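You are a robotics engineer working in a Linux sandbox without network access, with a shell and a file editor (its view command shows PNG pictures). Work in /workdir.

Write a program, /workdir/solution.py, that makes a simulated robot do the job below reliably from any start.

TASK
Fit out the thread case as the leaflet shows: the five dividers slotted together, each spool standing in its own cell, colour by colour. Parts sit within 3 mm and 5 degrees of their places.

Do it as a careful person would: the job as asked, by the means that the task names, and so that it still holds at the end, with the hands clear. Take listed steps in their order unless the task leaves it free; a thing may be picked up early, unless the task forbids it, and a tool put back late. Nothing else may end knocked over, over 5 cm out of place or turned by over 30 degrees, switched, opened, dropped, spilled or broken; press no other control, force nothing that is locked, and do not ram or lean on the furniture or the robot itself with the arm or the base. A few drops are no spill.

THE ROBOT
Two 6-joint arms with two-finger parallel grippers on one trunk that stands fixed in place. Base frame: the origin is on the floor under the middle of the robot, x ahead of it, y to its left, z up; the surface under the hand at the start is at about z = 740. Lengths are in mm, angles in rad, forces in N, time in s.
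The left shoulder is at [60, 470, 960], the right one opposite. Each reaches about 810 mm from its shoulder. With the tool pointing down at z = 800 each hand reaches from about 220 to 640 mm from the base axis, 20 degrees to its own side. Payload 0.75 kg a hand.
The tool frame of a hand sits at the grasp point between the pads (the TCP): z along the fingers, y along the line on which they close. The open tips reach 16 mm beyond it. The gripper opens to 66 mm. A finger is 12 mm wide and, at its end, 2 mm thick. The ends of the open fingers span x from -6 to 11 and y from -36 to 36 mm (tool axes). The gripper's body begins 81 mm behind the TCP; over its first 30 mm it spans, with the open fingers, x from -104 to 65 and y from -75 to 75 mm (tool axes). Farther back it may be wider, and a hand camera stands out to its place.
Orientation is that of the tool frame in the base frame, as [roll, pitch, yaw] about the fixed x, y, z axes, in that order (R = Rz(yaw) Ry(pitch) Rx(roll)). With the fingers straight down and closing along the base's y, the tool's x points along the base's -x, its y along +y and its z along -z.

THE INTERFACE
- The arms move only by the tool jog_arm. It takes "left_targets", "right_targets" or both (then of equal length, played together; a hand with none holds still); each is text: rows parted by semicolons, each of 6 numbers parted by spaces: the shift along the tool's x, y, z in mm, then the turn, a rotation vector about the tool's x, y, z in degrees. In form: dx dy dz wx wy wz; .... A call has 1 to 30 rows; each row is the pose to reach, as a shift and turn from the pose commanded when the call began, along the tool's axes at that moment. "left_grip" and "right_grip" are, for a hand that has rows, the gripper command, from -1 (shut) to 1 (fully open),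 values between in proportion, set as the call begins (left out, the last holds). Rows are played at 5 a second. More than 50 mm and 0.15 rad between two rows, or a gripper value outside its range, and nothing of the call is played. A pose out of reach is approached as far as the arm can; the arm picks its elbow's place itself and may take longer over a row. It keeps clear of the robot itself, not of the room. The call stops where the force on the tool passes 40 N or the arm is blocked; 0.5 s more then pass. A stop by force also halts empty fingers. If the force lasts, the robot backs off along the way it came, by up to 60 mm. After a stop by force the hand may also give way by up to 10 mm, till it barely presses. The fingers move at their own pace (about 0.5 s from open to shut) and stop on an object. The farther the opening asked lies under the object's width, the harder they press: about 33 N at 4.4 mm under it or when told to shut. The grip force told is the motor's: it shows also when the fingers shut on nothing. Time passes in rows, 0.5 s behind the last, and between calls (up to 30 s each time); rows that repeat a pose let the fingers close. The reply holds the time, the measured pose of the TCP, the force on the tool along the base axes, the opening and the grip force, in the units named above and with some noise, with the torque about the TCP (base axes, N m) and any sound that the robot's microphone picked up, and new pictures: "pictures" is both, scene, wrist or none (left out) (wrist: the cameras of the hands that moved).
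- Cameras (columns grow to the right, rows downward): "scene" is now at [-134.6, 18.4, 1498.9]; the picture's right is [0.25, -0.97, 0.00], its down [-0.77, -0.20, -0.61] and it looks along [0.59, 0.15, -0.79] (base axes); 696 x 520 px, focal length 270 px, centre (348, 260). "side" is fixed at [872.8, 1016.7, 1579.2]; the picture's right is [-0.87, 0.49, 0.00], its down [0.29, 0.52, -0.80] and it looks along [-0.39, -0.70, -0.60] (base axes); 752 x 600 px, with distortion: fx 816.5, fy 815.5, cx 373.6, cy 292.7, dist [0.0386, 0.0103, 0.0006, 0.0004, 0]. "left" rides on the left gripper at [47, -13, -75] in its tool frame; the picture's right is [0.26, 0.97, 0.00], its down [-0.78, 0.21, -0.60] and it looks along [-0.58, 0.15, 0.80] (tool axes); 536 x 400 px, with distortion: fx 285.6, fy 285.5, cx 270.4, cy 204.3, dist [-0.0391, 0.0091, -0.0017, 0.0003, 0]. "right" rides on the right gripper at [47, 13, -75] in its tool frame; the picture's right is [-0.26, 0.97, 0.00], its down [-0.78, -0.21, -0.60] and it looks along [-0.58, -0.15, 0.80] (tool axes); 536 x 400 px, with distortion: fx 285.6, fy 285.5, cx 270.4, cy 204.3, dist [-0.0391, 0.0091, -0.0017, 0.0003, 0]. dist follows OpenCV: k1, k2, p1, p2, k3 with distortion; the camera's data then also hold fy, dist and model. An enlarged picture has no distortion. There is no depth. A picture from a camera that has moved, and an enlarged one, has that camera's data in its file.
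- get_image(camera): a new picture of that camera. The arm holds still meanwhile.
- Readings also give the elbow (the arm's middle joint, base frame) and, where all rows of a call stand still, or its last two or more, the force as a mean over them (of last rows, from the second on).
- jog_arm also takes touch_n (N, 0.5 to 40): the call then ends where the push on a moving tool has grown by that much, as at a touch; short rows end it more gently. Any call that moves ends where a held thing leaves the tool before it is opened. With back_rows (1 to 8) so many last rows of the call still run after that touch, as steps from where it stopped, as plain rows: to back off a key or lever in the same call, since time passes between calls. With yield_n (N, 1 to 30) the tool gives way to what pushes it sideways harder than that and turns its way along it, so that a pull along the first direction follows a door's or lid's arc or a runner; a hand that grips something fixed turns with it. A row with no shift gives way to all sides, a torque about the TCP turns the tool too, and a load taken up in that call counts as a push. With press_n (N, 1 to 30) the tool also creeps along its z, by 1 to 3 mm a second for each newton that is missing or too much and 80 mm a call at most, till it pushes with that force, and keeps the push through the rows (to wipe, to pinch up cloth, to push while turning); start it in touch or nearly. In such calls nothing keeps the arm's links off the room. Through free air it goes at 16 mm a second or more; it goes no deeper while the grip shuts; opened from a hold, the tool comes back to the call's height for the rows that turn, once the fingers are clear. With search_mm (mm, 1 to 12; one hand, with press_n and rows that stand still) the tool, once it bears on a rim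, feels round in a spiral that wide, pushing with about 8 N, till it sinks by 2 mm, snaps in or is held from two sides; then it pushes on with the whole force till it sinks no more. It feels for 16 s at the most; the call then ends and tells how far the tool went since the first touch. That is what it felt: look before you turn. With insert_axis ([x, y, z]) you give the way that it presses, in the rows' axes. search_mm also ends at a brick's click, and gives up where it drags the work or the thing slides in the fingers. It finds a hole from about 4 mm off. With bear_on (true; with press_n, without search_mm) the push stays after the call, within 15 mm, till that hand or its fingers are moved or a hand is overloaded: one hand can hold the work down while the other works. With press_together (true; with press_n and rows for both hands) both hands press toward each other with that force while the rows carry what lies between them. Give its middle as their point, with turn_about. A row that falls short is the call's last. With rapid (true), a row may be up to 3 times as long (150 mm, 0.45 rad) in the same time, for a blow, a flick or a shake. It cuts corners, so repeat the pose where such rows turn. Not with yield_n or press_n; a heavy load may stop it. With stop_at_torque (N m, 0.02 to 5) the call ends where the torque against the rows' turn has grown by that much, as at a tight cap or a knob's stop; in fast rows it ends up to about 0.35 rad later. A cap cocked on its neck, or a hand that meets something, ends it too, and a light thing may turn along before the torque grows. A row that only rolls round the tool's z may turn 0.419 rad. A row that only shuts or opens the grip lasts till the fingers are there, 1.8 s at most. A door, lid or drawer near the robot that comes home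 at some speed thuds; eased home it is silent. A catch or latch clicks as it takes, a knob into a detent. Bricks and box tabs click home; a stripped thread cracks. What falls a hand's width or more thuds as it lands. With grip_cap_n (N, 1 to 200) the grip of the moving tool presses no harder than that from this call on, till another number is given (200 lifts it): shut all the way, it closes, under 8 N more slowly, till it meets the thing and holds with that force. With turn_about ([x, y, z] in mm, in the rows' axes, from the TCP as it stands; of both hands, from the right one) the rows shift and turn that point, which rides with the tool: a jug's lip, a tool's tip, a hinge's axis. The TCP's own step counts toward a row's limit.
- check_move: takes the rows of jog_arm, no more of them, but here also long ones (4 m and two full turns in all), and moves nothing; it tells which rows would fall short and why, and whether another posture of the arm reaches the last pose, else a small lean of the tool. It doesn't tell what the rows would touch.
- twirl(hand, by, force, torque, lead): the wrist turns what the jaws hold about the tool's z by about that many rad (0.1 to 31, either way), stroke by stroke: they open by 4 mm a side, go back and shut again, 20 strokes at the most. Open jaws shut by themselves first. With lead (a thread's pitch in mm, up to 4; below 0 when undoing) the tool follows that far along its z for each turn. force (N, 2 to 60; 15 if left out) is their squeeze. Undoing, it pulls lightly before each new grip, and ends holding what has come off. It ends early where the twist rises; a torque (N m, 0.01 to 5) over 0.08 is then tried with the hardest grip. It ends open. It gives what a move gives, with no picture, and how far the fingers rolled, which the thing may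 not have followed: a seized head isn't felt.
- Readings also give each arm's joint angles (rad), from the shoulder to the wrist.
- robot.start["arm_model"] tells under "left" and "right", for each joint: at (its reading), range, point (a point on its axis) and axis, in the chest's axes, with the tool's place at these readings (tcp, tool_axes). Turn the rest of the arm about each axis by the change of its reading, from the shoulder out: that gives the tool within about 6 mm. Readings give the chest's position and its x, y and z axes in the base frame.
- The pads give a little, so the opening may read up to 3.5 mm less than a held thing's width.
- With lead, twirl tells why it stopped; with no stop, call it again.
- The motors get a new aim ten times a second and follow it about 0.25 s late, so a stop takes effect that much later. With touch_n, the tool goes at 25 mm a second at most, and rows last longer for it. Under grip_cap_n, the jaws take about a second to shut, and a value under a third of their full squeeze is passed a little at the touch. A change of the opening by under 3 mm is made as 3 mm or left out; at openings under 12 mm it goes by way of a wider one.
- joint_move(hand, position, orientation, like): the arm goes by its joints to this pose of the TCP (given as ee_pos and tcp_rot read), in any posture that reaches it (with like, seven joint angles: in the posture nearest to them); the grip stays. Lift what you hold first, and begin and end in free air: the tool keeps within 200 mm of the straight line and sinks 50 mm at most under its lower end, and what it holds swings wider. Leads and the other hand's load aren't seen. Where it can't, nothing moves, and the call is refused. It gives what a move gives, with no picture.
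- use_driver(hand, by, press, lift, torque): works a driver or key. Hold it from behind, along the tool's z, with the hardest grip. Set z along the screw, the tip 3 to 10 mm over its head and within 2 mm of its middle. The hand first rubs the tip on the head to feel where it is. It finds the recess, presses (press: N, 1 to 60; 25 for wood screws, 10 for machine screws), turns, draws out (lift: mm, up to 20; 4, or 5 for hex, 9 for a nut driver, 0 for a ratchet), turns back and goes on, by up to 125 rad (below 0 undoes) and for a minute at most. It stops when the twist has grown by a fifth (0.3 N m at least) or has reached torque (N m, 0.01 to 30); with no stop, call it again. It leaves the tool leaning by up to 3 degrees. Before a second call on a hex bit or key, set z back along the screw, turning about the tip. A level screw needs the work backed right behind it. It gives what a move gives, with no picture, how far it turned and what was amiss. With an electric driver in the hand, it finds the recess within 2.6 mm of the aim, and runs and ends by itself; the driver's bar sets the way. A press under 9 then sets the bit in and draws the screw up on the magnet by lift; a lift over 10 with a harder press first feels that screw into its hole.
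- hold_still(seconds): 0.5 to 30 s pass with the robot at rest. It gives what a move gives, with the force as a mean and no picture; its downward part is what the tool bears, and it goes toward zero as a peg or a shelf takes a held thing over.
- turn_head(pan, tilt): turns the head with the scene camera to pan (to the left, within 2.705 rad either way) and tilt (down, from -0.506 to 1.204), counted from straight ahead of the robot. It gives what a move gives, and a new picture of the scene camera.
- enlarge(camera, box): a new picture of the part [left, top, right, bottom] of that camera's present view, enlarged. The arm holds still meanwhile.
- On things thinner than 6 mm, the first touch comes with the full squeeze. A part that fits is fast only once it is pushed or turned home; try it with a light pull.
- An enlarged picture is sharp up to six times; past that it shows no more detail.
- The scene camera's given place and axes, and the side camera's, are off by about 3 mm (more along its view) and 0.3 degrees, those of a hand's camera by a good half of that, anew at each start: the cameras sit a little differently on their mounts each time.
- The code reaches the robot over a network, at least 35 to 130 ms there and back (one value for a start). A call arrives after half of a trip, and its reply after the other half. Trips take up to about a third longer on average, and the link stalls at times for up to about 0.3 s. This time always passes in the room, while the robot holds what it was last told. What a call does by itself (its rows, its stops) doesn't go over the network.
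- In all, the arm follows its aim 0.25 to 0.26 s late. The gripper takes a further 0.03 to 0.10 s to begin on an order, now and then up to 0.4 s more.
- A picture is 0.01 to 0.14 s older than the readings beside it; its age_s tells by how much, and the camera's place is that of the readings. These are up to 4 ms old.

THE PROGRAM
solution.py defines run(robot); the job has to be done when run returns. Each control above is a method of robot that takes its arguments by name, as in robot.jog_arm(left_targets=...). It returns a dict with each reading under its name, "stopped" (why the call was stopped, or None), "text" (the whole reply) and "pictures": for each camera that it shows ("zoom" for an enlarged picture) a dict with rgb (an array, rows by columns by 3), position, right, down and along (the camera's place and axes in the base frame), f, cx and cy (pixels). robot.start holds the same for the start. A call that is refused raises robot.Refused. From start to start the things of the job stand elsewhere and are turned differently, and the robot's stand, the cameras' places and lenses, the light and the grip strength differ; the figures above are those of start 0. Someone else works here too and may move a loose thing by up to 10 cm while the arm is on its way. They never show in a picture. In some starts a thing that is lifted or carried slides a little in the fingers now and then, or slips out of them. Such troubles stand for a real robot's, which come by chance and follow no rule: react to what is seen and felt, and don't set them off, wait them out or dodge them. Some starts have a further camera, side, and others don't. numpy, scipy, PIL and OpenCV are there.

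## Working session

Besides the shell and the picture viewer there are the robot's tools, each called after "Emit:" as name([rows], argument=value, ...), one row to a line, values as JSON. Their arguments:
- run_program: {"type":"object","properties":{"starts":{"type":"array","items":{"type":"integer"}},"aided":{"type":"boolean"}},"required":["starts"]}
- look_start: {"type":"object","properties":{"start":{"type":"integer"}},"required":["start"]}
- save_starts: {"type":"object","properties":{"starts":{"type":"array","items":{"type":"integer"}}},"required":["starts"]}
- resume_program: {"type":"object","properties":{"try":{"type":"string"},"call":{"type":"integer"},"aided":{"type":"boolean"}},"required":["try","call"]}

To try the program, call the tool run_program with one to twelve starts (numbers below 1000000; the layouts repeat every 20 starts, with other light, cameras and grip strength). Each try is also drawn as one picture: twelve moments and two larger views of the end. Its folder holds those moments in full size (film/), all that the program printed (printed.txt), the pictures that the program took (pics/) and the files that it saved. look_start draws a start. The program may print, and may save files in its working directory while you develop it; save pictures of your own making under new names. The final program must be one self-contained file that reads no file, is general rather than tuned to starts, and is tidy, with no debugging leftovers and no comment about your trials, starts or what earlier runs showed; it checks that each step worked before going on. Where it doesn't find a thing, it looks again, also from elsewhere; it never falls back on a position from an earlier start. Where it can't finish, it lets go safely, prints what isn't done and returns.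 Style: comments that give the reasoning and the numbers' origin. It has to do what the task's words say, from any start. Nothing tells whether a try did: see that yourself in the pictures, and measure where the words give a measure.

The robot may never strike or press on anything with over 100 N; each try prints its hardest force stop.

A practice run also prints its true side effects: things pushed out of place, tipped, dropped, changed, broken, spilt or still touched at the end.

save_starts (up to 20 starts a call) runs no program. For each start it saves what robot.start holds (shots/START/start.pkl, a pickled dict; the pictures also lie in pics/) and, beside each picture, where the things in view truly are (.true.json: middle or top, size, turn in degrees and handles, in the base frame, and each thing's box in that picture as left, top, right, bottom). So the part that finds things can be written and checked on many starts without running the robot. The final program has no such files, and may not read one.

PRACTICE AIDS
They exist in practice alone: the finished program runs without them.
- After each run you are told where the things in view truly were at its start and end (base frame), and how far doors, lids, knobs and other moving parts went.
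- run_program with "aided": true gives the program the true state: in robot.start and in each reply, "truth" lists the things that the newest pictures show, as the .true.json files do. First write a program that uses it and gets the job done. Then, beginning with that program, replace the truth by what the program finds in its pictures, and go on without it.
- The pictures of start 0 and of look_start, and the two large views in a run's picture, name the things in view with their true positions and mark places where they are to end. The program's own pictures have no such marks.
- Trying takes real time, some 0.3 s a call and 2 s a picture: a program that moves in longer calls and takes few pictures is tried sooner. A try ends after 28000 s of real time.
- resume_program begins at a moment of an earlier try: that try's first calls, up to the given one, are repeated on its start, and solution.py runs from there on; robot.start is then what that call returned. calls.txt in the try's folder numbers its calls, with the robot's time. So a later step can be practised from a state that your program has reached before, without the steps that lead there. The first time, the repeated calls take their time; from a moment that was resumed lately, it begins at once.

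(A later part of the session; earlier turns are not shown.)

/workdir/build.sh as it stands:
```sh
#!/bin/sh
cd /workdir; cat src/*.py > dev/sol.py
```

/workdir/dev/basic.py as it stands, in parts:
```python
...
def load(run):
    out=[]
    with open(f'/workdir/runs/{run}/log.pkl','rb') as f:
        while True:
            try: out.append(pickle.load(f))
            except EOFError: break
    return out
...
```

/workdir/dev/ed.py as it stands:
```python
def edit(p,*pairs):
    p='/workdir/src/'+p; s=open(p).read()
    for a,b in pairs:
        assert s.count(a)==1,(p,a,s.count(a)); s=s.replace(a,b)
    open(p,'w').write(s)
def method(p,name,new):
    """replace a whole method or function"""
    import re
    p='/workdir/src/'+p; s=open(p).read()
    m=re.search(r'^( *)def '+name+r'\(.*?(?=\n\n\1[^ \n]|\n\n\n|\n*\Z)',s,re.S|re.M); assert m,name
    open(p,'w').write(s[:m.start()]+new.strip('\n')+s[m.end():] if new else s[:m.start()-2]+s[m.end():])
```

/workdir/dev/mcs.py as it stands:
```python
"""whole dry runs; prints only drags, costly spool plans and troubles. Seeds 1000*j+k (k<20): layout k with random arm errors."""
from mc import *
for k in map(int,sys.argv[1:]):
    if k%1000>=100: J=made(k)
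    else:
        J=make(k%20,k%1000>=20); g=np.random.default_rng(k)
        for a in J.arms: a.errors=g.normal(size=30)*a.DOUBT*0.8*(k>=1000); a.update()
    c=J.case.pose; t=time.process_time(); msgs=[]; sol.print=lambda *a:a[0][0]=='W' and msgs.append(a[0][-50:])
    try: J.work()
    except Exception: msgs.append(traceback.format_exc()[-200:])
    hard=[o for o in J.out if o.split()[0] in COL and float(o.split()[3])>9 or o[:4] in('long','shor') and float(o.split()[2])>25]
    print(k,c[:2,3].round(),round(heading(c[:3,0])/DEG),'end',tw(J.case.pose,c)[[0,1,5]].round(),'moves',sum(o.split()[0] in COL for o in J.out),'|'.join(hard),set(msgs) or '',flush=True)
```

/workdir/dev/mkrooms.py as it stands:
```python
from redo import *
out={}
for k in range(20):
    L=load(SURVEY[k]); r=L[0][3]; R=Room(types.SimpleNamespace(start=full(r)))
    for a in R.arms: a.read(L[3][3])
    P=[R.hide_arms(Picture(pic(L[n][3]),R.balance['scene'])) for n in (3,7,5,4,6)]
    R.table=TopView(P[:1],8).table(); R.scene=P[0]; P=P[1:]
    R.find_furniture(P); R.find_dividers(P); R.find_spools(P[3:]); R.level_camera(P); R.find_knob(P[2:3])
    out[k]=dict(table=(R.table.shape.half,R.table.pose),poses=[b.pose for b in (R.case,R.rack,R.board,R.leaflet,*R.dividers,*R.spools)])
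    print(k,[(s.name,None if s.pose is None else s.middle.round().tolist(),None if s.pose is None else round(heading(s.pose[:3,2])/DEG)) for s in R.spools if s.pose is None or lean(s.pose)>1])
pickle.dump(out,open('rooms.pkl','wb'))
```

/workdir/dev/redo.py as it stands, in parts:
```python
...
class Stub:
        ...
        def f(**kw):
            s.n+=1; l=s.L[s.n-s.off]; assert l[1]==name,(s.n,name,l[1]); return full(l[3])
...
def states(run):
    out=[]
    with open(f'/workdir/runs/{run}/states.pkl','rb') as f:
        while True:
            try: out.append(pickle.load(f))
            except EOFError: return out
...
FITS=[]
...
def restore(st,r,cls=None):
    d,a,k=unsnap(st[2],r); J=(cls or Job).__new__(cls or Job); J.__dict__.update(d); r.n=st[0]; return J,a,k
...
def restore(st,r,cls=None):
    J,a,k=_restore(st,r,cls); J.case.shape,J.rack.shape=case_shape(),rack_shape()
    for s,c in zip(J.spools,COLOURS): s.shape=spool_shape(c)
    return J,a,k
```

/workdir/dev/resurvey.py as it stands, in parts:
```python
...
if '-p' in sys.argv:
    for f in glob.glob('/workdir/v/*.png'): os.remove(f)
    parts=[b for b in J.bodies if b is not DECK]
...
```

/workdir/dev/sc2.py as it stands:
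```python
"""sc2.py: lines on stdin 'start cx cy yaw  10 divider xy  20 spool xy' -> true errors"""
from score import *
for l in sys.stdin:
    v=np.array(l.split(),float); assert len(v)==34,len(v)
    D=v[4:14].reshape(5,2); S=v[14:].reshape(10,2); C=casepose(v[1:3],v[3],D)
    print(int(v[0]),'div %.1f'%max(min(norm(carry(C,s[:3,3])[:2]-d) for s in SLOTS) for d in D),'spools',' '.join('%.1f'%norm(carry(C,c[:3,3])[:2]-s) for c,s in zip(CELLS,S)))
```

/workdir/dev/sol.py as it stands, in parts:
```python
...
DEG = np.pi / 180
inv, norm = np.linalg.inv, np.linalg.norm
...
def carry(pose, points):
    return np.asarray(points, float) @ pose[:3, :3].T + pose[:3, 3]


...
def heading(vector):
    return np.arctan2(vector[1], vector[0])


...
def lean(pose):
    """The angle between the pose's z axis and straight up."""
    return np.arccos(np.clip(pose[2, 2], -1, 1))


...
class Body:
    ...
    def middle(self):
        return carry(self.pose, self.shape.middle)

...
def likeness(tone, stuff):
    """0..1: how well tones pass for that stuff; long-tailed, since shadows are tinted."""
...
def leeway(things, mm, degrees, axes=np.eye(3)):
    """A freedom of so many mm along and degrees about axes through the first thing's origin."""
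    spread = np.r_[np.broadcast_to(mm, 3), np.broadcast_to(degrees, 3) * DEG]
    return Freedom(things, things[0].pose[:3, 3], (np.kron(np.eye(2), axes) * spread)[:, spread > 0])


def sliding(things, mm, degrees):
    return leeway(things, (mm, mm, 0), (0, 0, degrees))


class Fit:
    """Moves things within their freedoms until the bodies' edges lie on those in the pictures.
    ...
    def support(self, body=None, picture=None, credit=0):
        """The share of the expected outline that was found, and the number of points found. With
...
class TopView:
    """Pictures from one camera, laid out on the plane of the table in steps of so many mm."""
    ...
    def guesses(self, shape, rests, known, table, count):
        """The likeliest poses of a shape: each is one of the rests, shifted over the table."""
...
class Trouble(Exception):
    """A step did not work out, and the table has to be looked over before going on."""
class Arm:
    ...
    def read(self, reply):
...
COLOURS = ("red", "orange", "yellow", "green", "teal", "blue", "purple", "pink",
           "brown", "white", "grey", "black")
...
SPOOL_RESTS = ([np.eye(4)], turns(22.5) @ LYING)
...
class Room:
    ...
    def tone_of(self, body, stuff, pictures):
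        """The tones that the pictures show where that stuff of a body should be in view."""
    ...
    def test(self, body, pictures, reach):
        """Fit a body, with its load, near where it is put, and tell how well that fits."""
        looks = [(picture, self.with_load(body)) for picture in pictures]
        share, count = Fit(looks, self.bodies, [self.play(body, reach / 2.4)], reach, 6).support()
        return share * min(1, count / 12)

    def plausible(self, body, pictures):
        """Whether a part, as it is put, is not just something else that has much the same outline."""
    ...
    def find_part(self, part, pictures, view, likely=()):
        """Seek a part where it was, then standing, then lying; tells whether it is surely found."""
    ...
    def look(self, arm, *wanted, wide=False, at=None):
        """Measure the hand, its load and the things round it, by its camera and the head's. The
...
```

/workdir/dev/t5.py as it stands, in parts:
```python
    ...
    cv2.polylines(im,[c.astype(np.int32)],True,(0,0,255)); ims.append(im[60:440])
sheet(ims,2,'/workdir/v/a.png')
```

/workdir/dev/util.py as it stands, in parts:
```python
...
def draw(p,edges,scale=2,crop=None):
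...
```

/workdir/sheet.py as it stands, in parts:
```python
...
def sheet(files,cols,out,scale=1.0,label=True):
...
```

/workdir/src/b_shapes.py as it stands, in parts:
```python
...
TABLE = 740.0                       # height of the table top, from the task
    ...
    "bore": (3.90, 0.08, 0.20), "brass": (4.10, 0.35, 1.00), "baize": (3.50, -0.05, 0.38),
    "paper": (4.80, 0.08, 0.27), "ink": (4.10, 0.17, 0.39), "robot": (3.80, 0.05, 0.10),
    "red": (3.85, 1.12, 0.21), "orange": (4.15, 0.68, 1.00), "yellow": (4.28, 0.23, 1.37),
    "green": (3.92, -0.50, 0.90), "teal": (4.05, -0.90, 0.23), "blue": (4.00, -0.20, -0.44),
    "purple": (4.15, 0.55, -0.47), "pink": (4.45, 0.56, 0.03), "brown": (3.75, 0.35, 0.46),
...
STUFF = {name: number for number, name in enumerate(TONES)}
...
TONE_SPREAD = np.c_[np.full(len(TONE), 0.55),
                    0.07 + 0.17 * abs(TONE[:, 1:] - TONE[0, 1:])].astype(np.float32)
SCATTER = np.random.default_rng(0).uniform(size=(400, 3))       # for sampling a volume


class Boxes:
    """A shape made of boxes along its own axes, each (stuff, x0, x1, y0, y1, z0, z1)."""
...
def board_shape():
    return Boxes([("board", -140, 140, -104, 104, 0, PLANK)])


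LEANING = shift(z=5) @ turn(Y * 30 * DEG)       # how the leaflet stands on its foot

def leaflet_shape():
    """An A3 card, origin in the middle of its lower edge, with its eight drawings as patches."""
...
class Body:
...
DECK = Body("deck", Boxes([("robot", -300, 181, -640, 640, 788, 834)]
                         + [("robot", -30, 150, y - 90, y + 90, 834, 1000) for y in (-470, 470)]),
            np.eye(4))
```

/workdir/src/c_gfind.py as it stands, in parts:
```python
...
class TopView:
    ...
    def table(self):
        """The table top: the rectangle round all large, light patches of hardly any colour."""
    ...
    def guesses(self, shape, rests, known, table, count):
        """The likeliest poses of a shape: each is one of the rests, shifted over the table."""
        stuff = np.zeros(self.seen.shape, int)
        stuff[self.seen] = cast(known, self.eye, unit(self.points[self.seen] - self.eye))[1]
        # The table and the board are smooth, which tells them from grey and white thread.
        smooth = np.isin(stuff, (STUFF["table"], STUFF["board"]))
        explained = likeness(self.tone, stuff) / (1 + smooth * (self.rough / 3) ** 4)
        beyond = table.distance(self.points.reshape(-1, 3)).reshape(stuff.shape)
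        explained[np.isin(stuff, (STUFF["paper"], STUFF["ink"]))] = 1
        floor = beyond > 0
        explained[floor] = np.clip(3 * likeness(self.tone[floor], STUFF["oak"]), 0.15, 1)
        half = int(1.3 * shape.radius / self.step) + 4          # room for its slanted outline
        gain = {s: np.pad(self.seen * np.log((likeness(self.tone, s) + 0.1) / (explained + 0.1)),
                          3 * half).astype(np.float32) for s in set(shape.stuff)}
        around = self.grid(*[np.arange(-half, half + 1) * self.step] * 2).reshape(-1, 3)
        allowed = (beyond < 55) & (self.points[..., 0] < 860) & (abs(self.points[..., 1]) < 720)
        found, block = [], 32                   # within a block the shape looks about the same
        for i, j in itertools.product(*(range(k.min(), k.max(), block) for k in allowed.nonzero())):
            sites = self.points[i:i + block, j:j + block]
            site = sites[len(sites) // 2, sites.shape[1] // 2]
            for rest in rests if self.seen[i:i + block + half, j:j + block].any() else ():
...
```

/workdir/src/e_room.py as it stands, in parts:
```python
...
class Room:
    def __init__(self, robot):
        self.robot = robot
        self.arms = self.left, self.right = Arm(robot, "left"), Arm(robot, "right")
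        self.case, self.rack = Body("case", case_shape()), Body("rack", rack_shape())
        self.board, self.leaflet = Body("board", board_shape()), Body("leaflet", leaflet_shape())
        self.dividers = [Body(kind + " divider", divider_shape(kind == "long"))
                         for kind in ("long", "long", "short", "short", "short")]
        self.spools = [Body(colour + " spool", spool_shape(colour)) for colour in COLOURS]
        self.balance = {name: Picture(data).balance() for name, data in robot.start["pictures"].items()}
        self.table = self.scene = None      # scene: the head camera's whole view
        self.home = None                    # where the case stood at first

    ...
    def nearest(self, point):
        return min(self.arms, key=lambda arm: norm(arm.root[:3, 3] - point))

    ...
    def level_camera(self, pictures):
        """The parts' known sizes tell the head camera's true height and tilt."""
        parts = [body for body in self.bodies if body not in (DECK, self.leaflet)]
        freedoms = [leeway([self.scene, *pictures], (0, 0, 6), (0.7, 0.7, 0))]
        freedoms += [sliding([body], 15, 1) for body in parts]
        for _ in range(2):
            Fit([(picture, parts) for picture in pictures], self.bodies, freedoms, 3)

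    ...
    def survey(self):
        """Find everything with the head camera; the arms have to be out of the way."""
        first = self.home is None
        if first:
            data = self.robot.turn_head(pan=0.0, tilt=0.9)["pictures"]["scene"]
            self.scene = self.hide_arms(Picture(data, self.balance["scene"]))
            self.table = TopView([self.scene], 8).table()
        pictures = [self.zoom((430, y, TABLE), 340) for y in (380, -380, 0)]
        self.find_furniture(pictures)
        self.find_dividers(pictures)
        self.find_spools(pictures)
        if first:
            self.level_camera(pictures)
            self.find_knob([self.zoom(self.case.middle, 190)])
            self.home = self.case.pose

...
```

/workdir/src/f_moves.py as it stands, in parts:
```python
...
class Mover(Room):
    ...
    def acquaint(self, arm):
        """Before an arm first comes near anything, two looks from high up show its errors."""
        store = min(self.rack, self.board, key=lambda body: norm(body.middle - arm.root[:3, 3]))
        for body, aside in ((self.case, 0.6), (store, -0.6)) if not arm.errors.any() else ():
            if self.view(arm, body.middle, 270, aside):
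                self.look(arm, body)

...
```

```bash
cd /workdir; cat dev/redo.py; cat > dev/t_search.py <<'EOF'
"""t_search.py run... : redo find_part for each recorded search view"""
from redo import *
for run in sys.argv[1:]:
    r=Stub(run); S=states(run)
    for i,st in enumerate(S):
        if st[1]!='search': continue
        J0,a0,_=restore(st,r); name=a0[0].name; known=a0[0].pose
        if 'spool' not in name: continue
        out=[]
        for s in S[i+1:]:
            if s[1]!='look': break
            J,a,k=restore(s,r)
            if 'at' not in k:
                if out: break
                continue
            part=[b for b in J.spools if b.name==name][0]
            pics=J.look(*a,**k); part.pose=known
            J.find_part(part,pics,TopView(pics[:1],3))
            if part.pose is None: out.append('-'); continue
            v=J.test(part,pics,2); f=FITS[-1]
            out.append('[%d] %.0f,%.0f %s %.2f w%d h%d'%(s[0]+2,*part.middle[:2],'L%d'%(heading(part.pose[:3,2])/DEG) if lean(part.pose)>.3 else 'U',v,f.support(None,pics[0])[1],f.support(None,pics[1])[1]))
        print(run[4:],name[:6],' | '.join(out),flush=True)
EOF
cd dev; time python3 t_search.py 014_start87
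```

```text
"""Redo a recorded step (look, survey) offline with the present code."""
from util import *
import io
class Stub:
    class Refused(Exception): pass
    def __init__(s,run): s.L=[l for l in load(run) if l[1]!='note']; s.n=0; s.off=s.L[1][0]-1
    @property
    def start(s): return full(s.L[0][3])
    def __getattr__(s,name):
        def f(**kw):
            s.n+=1; l=s.L[s.n-s.off]; assert l[1]==name,(s.n,name,l[1]); return full(l[3])
        return f
def states(run):
    out=[]
    with open(f'/workdir/runs/{run}/states.pkl','rb') as f:
        while True:
            try: out.append(pickle.load(f))
            except EOFError: return out
def unsnap(b,r):
    class U(pickle.Unpickler):
        def persistent_load(s,k): return r if k=='r' else SLOTS[int(k[4])] if k[0]=='s' else None
    return U(io.BytesIO(b)).load()
FITS=[]
class Fit2(sol.Fit):
    def __init__(s,looks,bodies,freedoms,reach,*a,**k):
        super().__init__(looks,bodies,freedoms,reach,*a,**k); s.looks,s.freedoms,s.reach0=looks,freedoms,reach; FITS.append(s); del FITS[:-3]
sol.Fit=Fit2
def restore(st,r,cls=None):
    d,a,k=unsnap(st[2],r); J=(cls or Job).__new__(cls or Job); J.__dict__.update(d); r.n=st[0]; return J,a,k
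def show(fit,scale=1.3):
    ims=[draw(p,fit.edges,scale*400/p.size[1]) for p,_ in fit.looks]; n=min(map(len,ims)); return np.hstack([i[:n] for i in ims])
_restore=restore
def restore(st,r,cls=None):
    J,a,k=_restore(st,r,cls); J.case.shape,J.rack.shape=case_shape(),rack_shape()
    for s,c in zip(J.spools,COLOURS): s.shape=spool_shape(c)
    return J,a,k
start87 orange - | - | - | - | - | - | - | - | - | - | - | -
start87 orange [459] 208,-487 L176 0.75 w39 h32
start87 orange [492] 510,-571 L-90 0.92 w65 h80
start87 grey s - | - | - | - | - | - | - | - | - | [785] 705,-361 L-14 0.58 w15 h0
start87 grey s - | - | - | - | - | - | - | - | - | [831] 708,-356 L-12 0.58 w14 h0 | - | - | -
start87 grey s - | - | - | - | - | - | - | - | - | [885] 703,-356 L-15 0.65 w13 h0 | - | - | -
start87 grey s - | - | - | - | - | [924] 640,-346 L-14 0.41 w12 h0 | - | - | - | [939] 703,-359 L-11 0.63 w17 h0 | - | - | -
start87 grey s - | - | - | - | - | - | - | - | - | [993] 705,-360 L-14 0.53 w16 h0
start87 grey s [1003] 716,-342 L72 0.44 w24 h0 | [1006] 421,-282 L-179 0.64 w10 h0 | - | - | - | - | - | - | - | [1036] 704,-360 L-13 0.57 w16 h0
start87 grey s [1046] 715,-341 L74 0.43 w25 h0 | [1049] 205,-396 L-178 0.65 w40 h41
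start87 grey s [1078] 475,-564 L43 0.64 w55 h48
real	2m35.324s
user	2m33.133s
sys	0m1.556s
```

```bash
cd /workdir/dev && cat > t_deck.py <<'EOF'
from redo import *
import glob
run='014_start87'; r=Stub(run); S={s[0]+2:s for s in states(run) if s[1]=='look'}
J,_,_=restore([s for s in states(run) if s[0]==459 or s[0]>459][0],r); TR={'orange':J.spools[1].pose}
J,_,_=restore([s for s in states(run) if s[0]>=1049][0],r); TR['grey']=J.spools[10].pose
for f in glob.glob('/workdir/v/*.png'): os.remove(f)
ims=[]
for n in sorted(S):
    J,a,k=restore(S[n],r)
    if 'at' not in k or norm(k['at'][:2]-(210,-440))>90: continue
    c='orange' if n<470 else 'grey'; part=J.spools[COLOURS.index(c)]
    pics=J.look(*a,**k); part.pose=TR[c]; v=J.test(part,pics,8); f=FITS[-1]
    tone=J.tone_of(part,part.shape.stuff[1],pics)
    print(n,c,k['at'][:2].round(),'share %.2f'%v,[tuple(np.round(f.support(None,p),2).tolist()) for p in pics],'plaus',J.plausible(part,pics),np.median(tone,0).round(2),end=' ')
    view=TopView(pics[:1],3); g=view.guesses(part.shape,SPOOL_RESTS[1],[b for b in J.bodies if b is not part],J.table,12)
    print([(i,int(norm(carry(p,part.shape.middle)-part.middle))) for i,p in enumerate(g) if norm(carry(p,part.shape.middle)-part.middle)<45])
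    ims.append(draw(pics[0],f.edges,1)); cv2.putText(ims[-1],str(n),(4,16),0,.6,(0,255,255),2)
sheet(ims[:6],3,'/workdir/v/a.png')
EOF
python3 t_deck.py
```

```text
408 orange [ 215. -440.] share 0.65 [(0.63, 41.0), (0.63, 24.0)] plaus True [4.47 0.67 0.91] [(1, 4)]
459 orange [ 206. -484.] share 0.72 [(0.61, 38.0), (0.84, 32.0)] plaus True [4.42 0.68 0.92] [(3, 4), (9, 3)]
752 grey [ 210. -384.] share 0.69 [(0.65, 45.0), (0.7, 39.0)] plaus True [4.66 0.05 0.14] [(0, 40), (1, 43), (4, 32), (5, 28), (7, 18)]
755 grey [ 215. -440.] share 0.62 [(0.56, 40.0), (0.68, 38.0)] plaus True [4.58 0.07 0.17] [(0, 41), (2, 42), (5, 22)]
801 grey [ 215. -440.] share 0.64 [(0.56, 40.0), (0.7, 39.0)] plaus True [4.6  0.07 0.17] [(0, 41), (2, 42)]
852 grey [ 210. -388.] share 0.68 [(0.59, 40.0), (0.75, 41.0)] plaus True [4.62 0.05 0.15] [(0, 41), (1, 42), (4, 32), (5, 28), (7, 18)]
855 grey [ 215. -440.] share 0.63 [(0.58, 42.0), (0.66, 37.0)] plaus True [4.57 0.07 0.17] [(0, 41), (2, 42)]
906 grey [ 210. -388.] share 0.65 [(0.59, 41.0), (0.69, 38.0)] plaus True [4.62 0.05 0.15] [(0, 41), (1, 43), (4, 20), (5, 32), (6, 28)]
909 grey [ 215. -440.] share 0.67 [(0.57, 42.0), (0.77, 43.0)] plaus True [4.66 0.07 0.18] [(0, 41), (1, 42)]
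960 grey [ 210. -388.] share 0.68 [(0.62, 42.0), (0.71, 39.0)] plaus True [4.58 0.05 0.15] [(0, 41), (2, 43), (3, 44), (5, 31), (6, 18), (10, 24)]
963 grey [ 215. -440.] share 0.63 [(0.56, 40.0), (0.68, 38.0)] plaus True [4.59 0.07 0.17] [(0, 41), (2, 42)]
1006 grey [ 215. -440.] share 0.67 [(0.58, 42.0), (0.75, 43.0)] plaus True [4.55 0.07 0.17] [(1, 41), (2, 42)]
1049 grey [ 215. -440.] share 0.65 [(0.57, 41.0), (0.72, 41.0)] plaus True [4.59 0.07 0.17] [(0, 41), (2, 42), (6, 10)]
```

View /workdir/v/a.png

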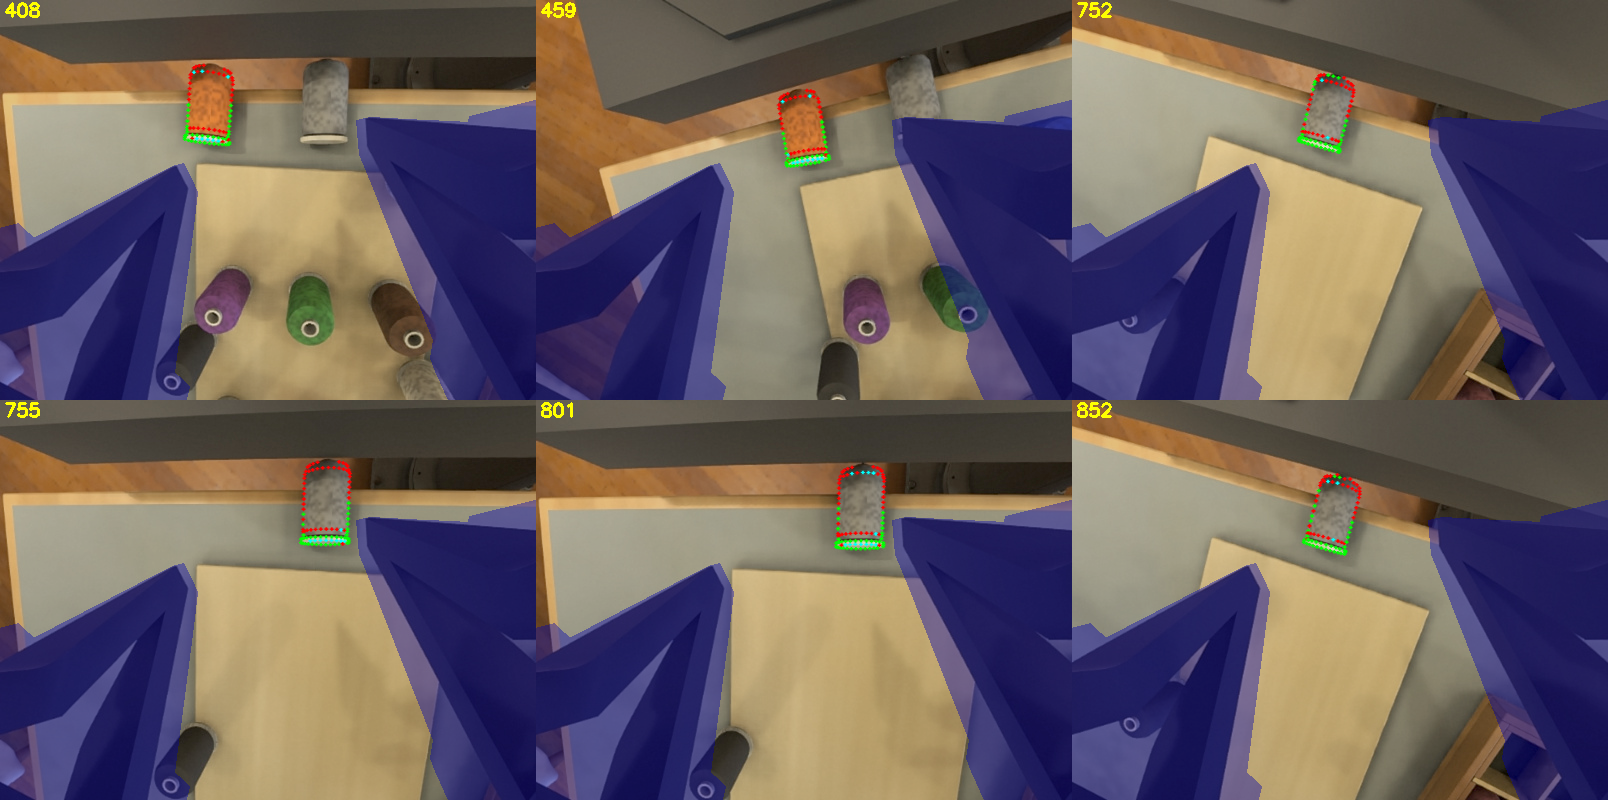

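```bash
cd /workdir/dev && python3 - <<'EOF'
from ed import *
edit('b_shapes.py',
('''    "paper": (4.80, 0.08, 0.27), "ink": (4.10, 0.17, 0.39), "robot": (3.80, 0.05, 0.10),
''','''    "paper": (4.80, 0.08, 0.27), "ink": (4.10, 0.17, 0.39), "robot": (3.80, 0.05, 0.10),
    "beyond": (4.30, 0.28, 0.45),
'''),
('''.astype(np.float32)
SCATTER''','''.astype(np.float32)
TONE_SPREAD[STUFF["beyond"]] *= 2       # past the table's edge there is mostly wood, but not only
SCATTER'''),
('''LEANING = shift''','''def surround_shape(a, b):
    """All that is seen past the edges of a table top with these half sizes."""
    return Boxes([box for s in (-1, 1) for box in (("beyond", s * a, s * 3000, -3000, 3000, -13, -12),
                                                   ("beyond", -a, a, s * b, s * 3000, -13, -12))])


LEANING = shift'''))
edit('c_gfind.py',
('''        floor = beyond > 0
''','''        floor = stuff == STUFF["beyond"]
'''),
('''        gain = {s: np.pad(self.seen * np.log(''','''        seen = self.seen & (stuff != STUFF["robot"])
        gain = {s: np.pad(seen * np.log('''))
edit('e_room.py',
('''        self.table = self.scene = None      # scene: the head camera's whole view
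''','''        self.table = self.surround = None
        self.scene = None                   # the head camera's whole view
'''),
('''    @property
    def bodies(self):
        return [body for body in (self.case, self.rack, self.board, self.leaflet, DECK,
                                  *self.dividers, *self.spools) if body.pose is not None]
''','''    @property
    def parts(self):
        """The things found so far whose shapes are known well enough to measure by."""
        return [body for body in (self.case, self.rack, self.board, *self.dividers, *self.spools)
                if body.pose is not None]

    @property
    def bodies(self):
        return self.parts + [DECK, self.surround] + [self.leaflet] * (self.leaflet.pose is not None)
'''),
('''        parts = [body for body in self.bodies if body not in (DECK, self.leaflet)]
        freedoms = [leeway([self.scene, *pictures], (0, 0, 6), (0.7, 0.7, 0))]
        freedoms += [sliding([body], 15, 1) for body in parts]
        for _ in range(2):
            Fit([(picture, parts) for''','''        freedoms = [leeway([self.scene, *pictures], (0, 0, 6), (0.7, 0.7, 0))]
        freedoms += [sliding([body], 15, 1) for body in self.parts]
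        for _ in range(2):
            Fit([(picture, self.parts) for'''),
('''        parts = [body for body in self.bodies if body not in (DECK, self.leaflet)]
        for body in parts:''','''        parts = self.parts
        for body in parts:'''),
('''            self.table = TopView([self.scene], 8).table()
''','''            self.table = TopView([self.scene], 8).table()
            self.surround = Body("surround", surround_shape(*self.table.shape.half[:2]), self.table.pose)
'''))
method('f_moves.py','search','''
    def spot(self, part, place, known):
        """Look for a part with a hand's camera at a place; tells whether it is surely found."""
        arm = self.nearest(place)
        self.acquaint(arm)
        if not self.view(arm, place, 250):
            return False
        part.pose = None
        pictures = self.look(arm, at=place)
        part.pose = known
        return self.find_part(part, pictures, TopView(pictures[:1], 3 if part in self.spools else 6))

    def search(self, part):
        """Find a part: where it seemed to be, then along the deck, which hides a strip of the table
        from the head, and then all over. A find at the picture's rim is looked at squarely too."""
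        known, store = part.pose, self.board if part in self.spools else self.rack
        places = [] if known is None else [part.middle]
        places += [np.array([x, np.sign(store.middle[1]) * y, TABLE])
                   for x in (215, 400, 600) for y in (440, 200, -40, -280)]
        for place in places:
            if self.spot(part, place, known) and (norm(part.middle - place) < 100
                                                  or self.spot(part, part.middle, part.pose)):
                return
        part.pose = None
        raise Trouble(f"the {part.name} is not to be found")
''')
s=open('redo.py').read()
s=s.replace("    return J,a,k\n","    return J,a,k\n") if False else s
s=s.rstrip('\n')
assert s.endswith('    return J,a,k')
s=s[:-len('    return J,a,k')]+"""    if J.table is not None: J.surround=Body('surround',surround_shape(*J.table.shape.half[:2]),J.table.pose)
    J.leaflet.shape,J.board.shape=leaflet_shape(),board_shape()
    return J,a,k
"""
open('redo.py','w').write(s)
EOF
cd ..; ./build.sh; cd dev; python3 t_deck.py; cat t_find.py; grep -n "table" dry.py mcs.py mc.py mkrooms.py | head
```

```text
408 orange [ 215. -440.] share 0.89 [(0.94, 59.0), (0.74, 28.0)] plaus True [4.47 0.67 0.9 ] [(1, 3)]
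459 orange [ 206. -484.] share 0.95 [(0.95, 59.0), (0.86, 31.0)] plaus True [4.42 0.68 0.92] [(4, 3), (9, 3)]
752 grey [ 210. -384.] share 0.80 [(0.86, 59.0), (0.7, 39.0)] plaus True [4.65 0.05 0.14] [(0, 40), (1, 43), (4, 32), (5, 28), (7, 18)]
755 grey [ 215. -440.] share 0.82 [(0.89, 64.0), (0.68, 38.0)] plaus True [4.58 0.07 0.17] [(0, 41), (2, 43), (5, 23)]
801 grey [ 215. -440.] share 0.81 [(0.88, 60.0), (0.68, 39.0)] plaus True [4.6  0.07 0.17] [(0, 41), (2, 43)]
852 grey [ 210. -388.] share 0.82 [(0.87, 59.0), (0.71, 39.0)] plaus True [4.62 0.05 0.15] [(0, 41), (1, 43), (4, 32), (5, 28), (7, 18)]
855 grey [ 215. -440.] share 0.80 [(0.86, 64.0), (0.68, 39.0)] plaus True [4.57 0.07 0.17] [(0, 41), (2, 43)]
906 grey [ 210. -388.] share 0.81 [(0.87, 60.0), (0.69, 38.0)] plaus True [4.62 0.05 0.15] [(0, 41), (1, 43), (4, 20), (5, 32), (6, 28)]
909 grey [ 215. -440.] share 0.82 [(0.86, 64.0), (0.71, 40.0)] plaus True [4.66 0.07 0.18] [(0, 41), (1, 43)]
960 grey [ 210. -388.] share 0.83 [(0.9, 62.0), (0.71, 39.0)] plaus True [4.58 0.05 0.15] [(0, 41), (2, 43), (3, 44), (5, 31), (6, 18), (10, 24)]
963 grey [ 215. -440.] share 0.81 [(0.87, 62.0), (0.7, 39.0)] plaus True [4.6  0.06 0.17] [(0, 41), (2, 42)]
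1006 grey [ 215. -440.] share 0.86 [(0.9, 63.0), (0.77, 44.0)] plaus True [4.56 0.07 0.17] [(1, 41), (2, 42)]
1049 grey [ 215. -440.] share 0.86 [(0.93, 66.0), (0.72, 41.0)] plaus True [4.59 0.07 0.17] [(0, 41), (2, 42), (6, 10)]
from util import *
import types
for k in map(int,sys.argv[1:]):
    L=load(SURVEY[k]); r=L[0][3]; R=Room(types.SimpleNamespace(start=full(r)))
    for a in R.arms: a.read(L[3][3])
    P=[R.hide_arms(Picture(pic(L[n][3]),R.balance['scene'])) for n in (3,7,5,4,6)]
    t=time.time(); R.table=TopView(P[:1],8).table(); out=[]
    D=thing(r,'divider'); S=thing(r,'spool')
    truth={'case':case_T(r),'rack':shift(*np.mean([t['centre'] for t in D],0))@turn(Z*D[0]['yaw']*DEG),'board':shift(*(np.array(S[0]['centre'])+S[3]['centre'])/2)@turn(Z*(S[0]['yaw']+90)*DEG)}
    try: R.find_furniture(P[1:])
    except Trouble as e: print(k,e); continue
    for n in truth:
        e=tw(getattr(R,n).pose,truth[n]); out+=[np.r_[e[:2],(e[5]+90)%180-90].round()]
    t1=time.time()-t; R.find_spools(P[4:]); t2=time.time()-t
    print(k,*out,np.array([R.test(b,P[1:],2) for b in R.bodies[:4]]),round(t1,1),round(t2,1))
    print('    ',' '.join('-' if s.pose is None else '%.0f%s'%(100*R.test(s,P[4:],2),'L'*int(lean(s.pose)>1))+('/%.0f'%norm(s.middle-S[i]['centre']) if i<10 else '') for i,s in enumerate(R.spools)))
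dry.py:29:    J=cls(types.SimpleNamespace(start=full(load(SURVEY[k])[0][3]),Refused=Stub.Refused)); R=ROOMS[k]; h=R['table'][0]; J.out=[]
dry.py:30:    J.table=Body('table',Boxes([('table',-h[0],h[0],-h[1],h[1],-900,900)]),R['table'][1])
mc.py:14:        J.table.pose=shift(0,d[1,3]/2)@J.table.pose
mkrooms.py:7:    R.table=TopView(P[:1],8).table(); R.scene=P[0]; P=P[1:]
mkrooms.py:9:    out[k]=dict(table=(R.table.shape.half,R.table.pose),poses=[b.pose for b in (R.case,R.rack,R.board,R.leaflet,*R.dividers,*R.spools)])
```

```bash
cd /workdir/dev
sed -i "s|^    J.table=Body('table'.*|&; J.surround=Body('surround',surround_shape(*h[:2]),J.table.pose)|" dry.py
sed -i "s|J.table.pose=shift(0,d\[1,3\]/2)@J.table.pose|J.surround.pose=&|" mc.py
sed -i "s|R.table=TopView(P\[:1\],8).table();|& R.surround=Body('surround',surround_shape(*R.table.shape.half[:2]),R.table.pose);|; s|for b in R.bodies\[:4\]|for b in (R.case,R.rack,R.board,R.leaflet)|" t_find.py mkrooms.py
cat > t_gain.py <<'EOF'
from redo import *
import glob
run='014_start87'; r=Stub(run); S={s[0]+2:s for s in states(run) if s[1]=='look'}
for f in glob.glob('/workdir/v/*.png'): os.remove(f)
J,a,k=restore(S[755],r); pics=J.look(*a,**k); part=J.spools[10]
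V=TopView(pics[:1],3); G=[]; pad=np.pad
def p(x,*a): G.append(x); return pad(x,*a)
np.pad=p
g=V.guesses(part.shape,SPOOL_RESTS[1],[b for b in J.bodies if b is not part],J.table,12)
print([carry(x,part.shape.middle)[:2].round().tolist() for x in g], carry(J.table.pose,J.table.shape.half*(1,1,0)),carry(J.table.pose,-J.table.shape.half*(1,1,0)))
i=list(set(part.shape.stuff)).index(STUFF['grey']); w=np.s_[0:130,90:230]
f=lambda x:cv2.resize(np.uint8(np.clip(x,0,255)),None,fx=3,fy=3,interpolation=0)
t=V.tone[w]; rgb=np.exp(np.stack([t[...,0]+(2*t[...,1]+t[...,2])/3,t[...,0]+(t[...,2]-t[...,1])/3,t[...,0]-(t[...,1]+2*t[...,2])/3],-1))
sheet([f(rgb),f(np.dstack([128+60*G[i][w]]*3)),f(np.dstack([40*V.rough[w]]*3))],3,'/workdir/v/a.png')
EOF
python3 t_gain.py
```

```text
[[225.0, -432.0], [225.0, -528.0], [228.0, -432.0], [234.0, -435.0], [234.0, -528.0], [228.0, -393.0], [228.0, -528.0], [225.0, -624.0], [228.0, -624.0], [228.0, -621.0], [378.0, -516.0], [291.0, -642.0]] [244. 484. 740.] [ 996. -684.  740.]
```

View /workdir/v/a.png

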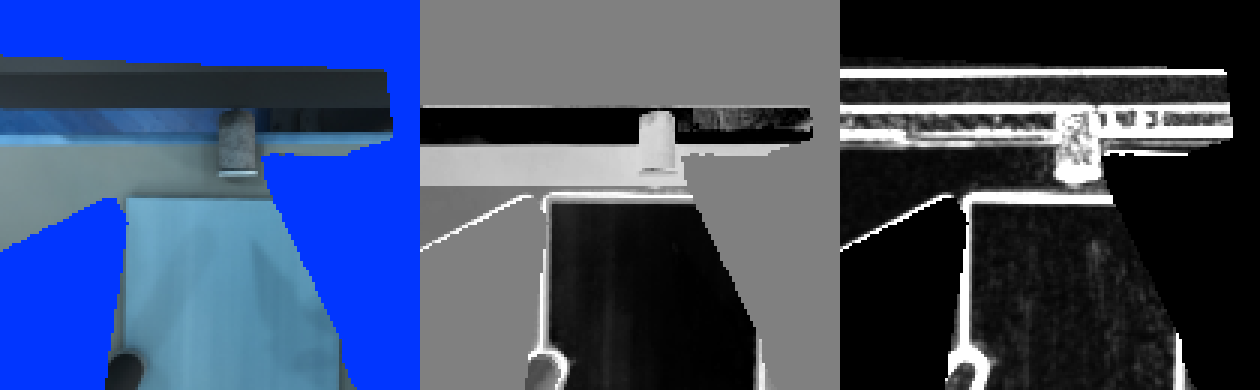

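```bash
cd /workdir/dev && python3 - <<'EOF'
from ed import *
edit('c_gfind.py',
('''        # The table and the board are smooth, which''','''        floor = stuff == STUFF["beyond"]
        stuff[floor] = STUFF["table"]           # it goes on a little way where the deck hides it
        # The table and the board are smooth, which'''),
('''        floor = stuff == STUFF["beyond"]
        explained[floor] = np.clip(3 * likeness(self.tone[floor], STUFF["oak"]), 0.15, 1)
''','''        explained[floor] = np.clip(explained[floor] + 3 * likeness(self.tone[floor], STUFF["oak"]), 0.15, 1)
'''))
EOF
cd ..; ./build.sh; cd dev; (python3 t_deck.py | cut -c1-12,70-200 > o1 &) ; python3 t_search.py 014_start87; cat o1
```

```text
start87 orange [408] 207,-487 L176 0.90 w59 h31 | - | - | - | - | - | - | - | - | - | - | -
start87 orange [459] 207,-487 L176 0.95 w59 h31
start87 orange [492] 510,-571 L-90 0.92 w65 h80
start87 grey s - | [755] 426,-282 L179 0.64 w10 h0 | [758] 238,-429 L-90 0.46 w11 h0 | - | - | - | - | - | - | [785] 705,-361 L-14 0.58 w15 h0
start87 grey s - | [801] 205,-396 L-178 0.83 w60 h41 | - | - | [812] 386,108 L25 0.38 w10 h0 | - | - | - | - | [831] 708,-356 L-12 0.58 w14 h0 | - | - | -
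start87 grey s - | [855] 205,-396 L-178 0.76 w59 h37 | - | - | - | - | - | - | - | [885] 703,-356 L-15 0.65 w13 h0 | - | - | -
start87 grey s - | [909] 205,-396 L-178 0.86 w64 h44 | - | - | [920] 380,105 L-155 0.44 w11 h0 | [924] 640,-346 L-14 0.41 w12 h0 | - | - | - | [939] 703,-359 L-11 0.63 w17 h0 | - | - | -
start87 grey s - | [963] 205,-396 L-178 0.84 w62 h41 | - | [971] 226,-382 L158 0.40 w16 h0 | - | - | - | - | - | [993] 705,-360 L-14 0.53 w16 h0
start87 grey s [1003] 716,-342 L72 0.44 w24 h0 | [1006] 421,-282 L-179 0.64 w10 h0 | - | - | [1017] 373,102 L27 0.40 w10 h0 | - | - | - | - | [1036] 704,-360 L-13 0.57 w16 h0
start87 grey s [1046] 715,-341 L74 0.43 w25 h0 | [1049] 426,-282 L179 0.48 w8 h0
start87 grey s [1078] 475,-564 L43 0.64 w55 h48
408 orange [s True [4.47 0.67 0.9 ] [(11, 1)]
459 orange [s True [4.42 0.68 0.92] [(0, 3), (1, 3)]
752 grey [ 2rue [4.65 0.05 0.14] [(0, 23), (1, 23), (2, 20)]
755 grey [ 2True [4.58 0.07 0.17] [(0, 10), (1, 25), (2, 23)]
801 grey [ 2True [4.6  0.07 0.17] [(0, 26), (1, 23), (2, 11)]
852 grey [ 2True [4.62 0.05 0.15] [(0, 23), (1, 23), (2, 20)]
855 grey [ 2True [4.57 0.07 0.17] [(0, 10), (1, 25), (2, 26)]
906 grey [ 2True [4.62 0.05 0.15] [(0, 23), (1, 23), (2, 20)]
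909 grey [ 2True [4.66 0.07 0.18] [(0, 11), (1, 26), (2, 23)]
960 grey [ 2rue [4.58 0.05 0.15] [(0, 23), (1, 23), (2, 20)]
963 grey [ 2rue [4.6  0.06 0.17] [(0, 10), (1, 26), (2, 26)]
1006 grey [ True [4.56 0.07 0.17] [(0, 23), (1, 8), (2, 23)]
1049 grey [  True [4.59 0.07 0.17] [(0, 7), (1, 23), (2, 25)]
```

```bash
cd /workdir/dev && cat > t_guess.py <<'EOF'
"""rank of the right guess in all recorded search views"""
from redo import *
import glob
def dataset():
    out=[]
    for d in sorted(glob.glob('/workdir/runs/01[1-9]_*/states.pkl')):
        run=d.split('/')[-2]
        if 'SEARCH' not in open(d[:-10]+'trace.txt').read(): continue
        r=Stub(run); S=states(run); pend=[]
        for i,s in enumerate(S):
            if s[1]=='search':
                J,a,k=restore(s,r); name=a[0].name
            elif s[1]=='look':
                J,a,k=restore(s,r)
                if 'at' in k and 'spool' in name: pend.append((s,name))
                elif pend and len(a)>1 and a[1].name==name and not k and a[0].width<40:
                    for s0,nm in pend:
                        J0,a0,k0=restore(s0,r)
                        if nm==name and norm(k0['at']-a[1].middle)<130:
                            pics=J0.look(*a0,**k0); J0.robot=J0.left.robot=J0.right.robot=None
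                            out.append((run[9:]+':%d'%(s0[0]+2),J0,[b for b in J0.spools if b.name==name][0],pics,a[1].pose))
                    pend=[]
    return out
if not os.path.exists('search.pkl'): pickle.dump(dataset(),open('search.pkl','wb'))
D=pickle.load(open('search.pkl','rb'))
for tag,J,part,pics,true in D:
    V=TopView(pics[:1],3); m=carry(true,part.shape.middle)
    g=V.guesses(part.shape,SPOOL_RESTS[int(lean(true)>1)],J.bodies,J.table,12)
    ok=[i for i,p in enumerate(g) if norm((carry(p,part.shape.middle)-m)[:2])<13 and abs(p[:3,2]@true[:3,2])>.94]
    o=''
    if '-f' in sys.argv:
        s=J.find_part(part,pics,V); o=' ok' if s and norm(part.middle-m)<6 and part.pose[:3,2]@true[:3,2]>.97 else ' WRONG' if s else ' none'
    print(tag,part.name[:3],str(ok[0] if ok else '-')+o,end=' | ',flush=True)
print()
EOF
time python3 t_guess.py
```

```text
60:508 blu 0 | 60:537 blu 0 | 67:447 ora 0 | 67:520 ora 0 | 73:322 ora 0 | 73:351 ora 0 | 73:409 yel 0 | 73:439 yel 0 | 68:365 ora 0 | 69:379 yel 0 | 69:407 yel 0 | 69:686 bla 0 | 74:503 blu 0 | 74:531 blu 0 | 74:560 blu 0 | 74:856 bla 0 | 75:343 ora - | 75:376 ora 0 | 76:355 yel 0 | 76:608 bla 0 | 78:291 red 0 | 78:323 red 0 | 78:418 yel 0 | 78:449 yel 0 | 84:364 red 0 | 87:408 ora 11 | 87:459 ora 0 | 87:492 ora 0 | 87:752 gre - | 87:755 gre 0 | 87:801 gre 2 | 87:852 gre - | 87:855 gre 0 | 87:906 gre - | 87:909 gre 0 | 87:960 gre - | 87:963 gre 0 | 87:1006 gre 1 | 87:1049 gre 0 | 87:1078 gre 0 | 
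real	1m1.456s
user	0m56.994s
sys	0m1.943s
```

```bash
cd /workdir/dev && sed -i 's/^for tag,J,part,pics,true in D:/if "-h" in sys.argv: D=[d for d in D if d[4][0,3]<260]\nfor tag,J,part,pics,true in D:/' t_guess.py && cat > t_g2.py <<'EOF'
from redo import *
import glob
for f in glob.glob('/workdir/v/*.png'): os.remove(f)
D=pickle.load(open('search.pkl','rb')); ims=[]; pad=np.pad
for tag,J,part,pics,true in D:
    if tag not in sys.argv: continue
    V=TopView(pics[:1],3); G=[]; m=carry(true,part.shape.middle)
    def p(x,*a): G.append(x); return pad(x,*a)
    np.pad=p
    g=V.guesses(part.shape,SPOOL_RESTS[1],J.bodies,J.table,12)
    print(tag,m.round(),round(heading(true[:3,2])/DEG),[(*carry(x,part.shape.middle)[:2].round().astype(int).tolist(),round(heading(x[:3,2])/DEG)) for x in g])
    i=list(set(part.shape.stuff)).index(part.shape.stuff[1]); j=int((m[1]+900)/3); w=np.s_[20:110,j-60:j+60]
    f=lambda x:cv2.resize(np.uint8(np.clip(x,0,255)),None,fx=3,fy=3,interpolation=0)
    t=V.tone[w]*V.seen[w][...,None]; rgb=np.exp(np.stack([t[...,0]+(2*t[...,1]+t[...,2])/3,t[...,0]+(t[...,2]-t[...,1])/3,t[...,0]-(t[...,1]+2*t[...,2])/3],-1))
    ims+=[f(rgb[...,::-1]),f(np.dstack([128+60*G[i][w]]*3))]
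sheet(ims,4,'/workdir/v/a.png')
EOF
python3 t_g2.py 75:343 87:408 87:752 87:755
```

```text
75:343 [ 210. -372.  757.] 175 [(291, -549, 0), (300, -555, 0), (294, -546, 23), (240, -351, 112), (246, -348, 90), (255, -345, 68), (486, -417, 23), (231, -264, 68), (489, -405, 45), (483, -429, 0), (237, -264, 45), (225, -264, 90)]
87:408 [ 208. -487.  757.] 177 [(495, -516, 0), (504, -507, 23), (291, -528, 23), (468, -291, 23), (288, -528, 0), (288, -525, 23), (462, -276, 45), (423, -264, 90), (510, -495, 45), (477, -297, 0), (246, -336, 0), (207, -486, 158)]
87:752 [ 205. -396.  758.] -178 [(228, -396, 0), (228, -393, 23), (225, -393, 158), (411, -285, 0), (384, -285, 0), (384, -267, 90), (354, -282, 0), (384, -255, 0), (243, -432, 90), (243, -432, 112), (285, -282, 0), (300, -513, 0)]
87:755 [ 205. -396.  758.] -178 [(216, -396, 0), (231, -396, 0), (228, -393, 23), (378, -516, 0), (246, -432, 90), (384, -516, 0), (405, -504, 23), (426, -285, 0), (273, -525, 112), (429, -501, 158), (279, -528, 112), (240, -432, 112)]
```

View /workdir/v/a.png

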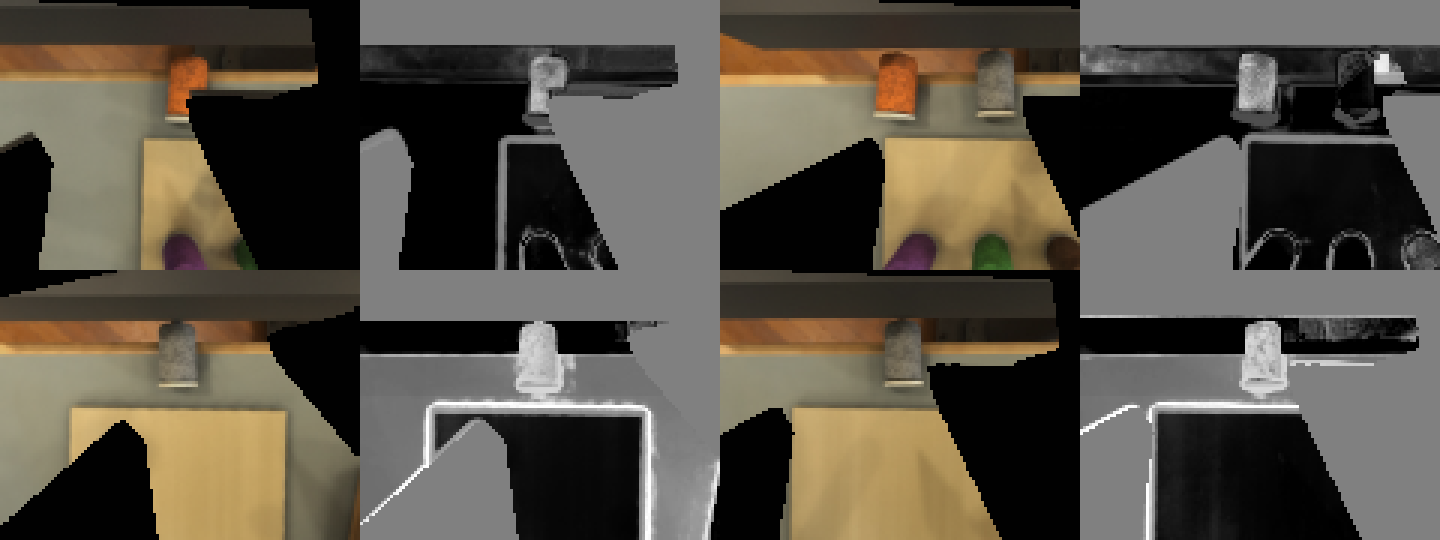

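```bash
cd /workdir/dev && cat > t_g3.py <<'EOF'
from redo import *
D=pickle.load(open('search.pkl','rb'))
tag,J,part,pics,true=[d for d in D if d[0]==sys.argv[1]][0]
V=TopView(pics[:1],3); m=carry(true,part.shape.middle); print(V.eye,m)
dil=cv2.dilate
def d(score,k):
    L=sys._getframe(1).f_locals; sites=L['sites']; dist=norm((sites-m)[...,:2],axis=2)
    if dist.min()<3 and L['rest'][0,2]>.99:
        a,b=np.unravel_index(dist.argmin(),dist.shape); print(L['site'],L['off'],sites[a,b]); print(score[max(a-3,0):a+9:2,max(b-3,0):b+4].round())
        st=L['stuff']; print('\n'.join(''.join('.' if s==0 else 'c' if s==STUFF['core'] else '#' for s in row) for row in st if row.any()))
    return dil(score,k)
cv2.dilate=d
V.guesses(part.shape,SPOOL_RESTS[1],J.bodies,J.table,12)
EOF
python3 t_g3.py 87:408
```

```text
[ 254.17 -408.23  987.73] [ 207.57 -487.17  756.81]
[ 240. -477.  740.] [-0. -2.  0.] [ 207. -486.  740.]
[[ -82.  -48.  -20.  -19.  -48.  -89. -129.]
 [ -71.  -33.   -6.   -7.  -46.  -93. -137.]
 [ -77.  -36.   -7.   -4.  -38.  -85. -130.]
 [-101.  -58.  -29.  -29.  -59. -101. -144.]
 [-138.  -97.  -72.  -71.  -95. -131. -166.]
 [-170. -132. -109. -105. -125. -156. -187.]]
..............ccccccccc................
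.............ccccccccccccc.............
..............###########c.............
.............#############.............
.............#############.............
.............#############.............
.............#############.............
.............#############.............
.............#############.............
.............#############.............
.............#############.............
.............#############.............
.............#############.............
.............#############.............
.............#############.............
.............#############.............
.............#############.............
.............#############.............
.............#############.............
.............#############.............
..............############.............
..................cccc.................
..................cccc.................
```

```bash
cd /workdir/dev && python3 - <<'EOF'
from ed import *
edit('c_gfind.py',
('''        gain = {s: np.pad(seen * np.log((likeness(self.tone, s) + 0.1) / (explained + 0.1)),
                          3 * half).astype(np.float32) for s in set(shape.stuff)}
''','''        # A guess is rough, so the odds against it where it overlaps its surroundings are bounded.
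        odds = {s: np.maximum((likeness(self.tone, s) + 0.1) / (explained + 0.1), 0.4)
                for s in set(shape.stuff)}
        gain = {s: np.pad(seen * np.log(odds[s]), 3 * half).astype(np.float32) for s in odds}
'''))
EOF
cd ..; ./build.sh; cd dev; time python3 t_guess.py -h -f
```

```text
60:508 blu 0 ok | 67:447 ora 0 ok | 73:322 ora 0 ok | 75:343 ora - none | 87:408 ora 0 ok | 87:459 ora 0 ok | 87:752 gre - none | 87:755 gre 0 WRONG | 87:801 gre 1 ok | 87:852 gre - none | 87:855 gre 0 ok | 87:906 gre - none | 87:909 gre 0 ok | 87:960 gre - none | 87:963 gre 0 ok | 87:1006 gre 0 WRONG | 87:1049 gre 0 none | 
real	0m31.651s
user	0m29.714s
sys	0m0.902s
```

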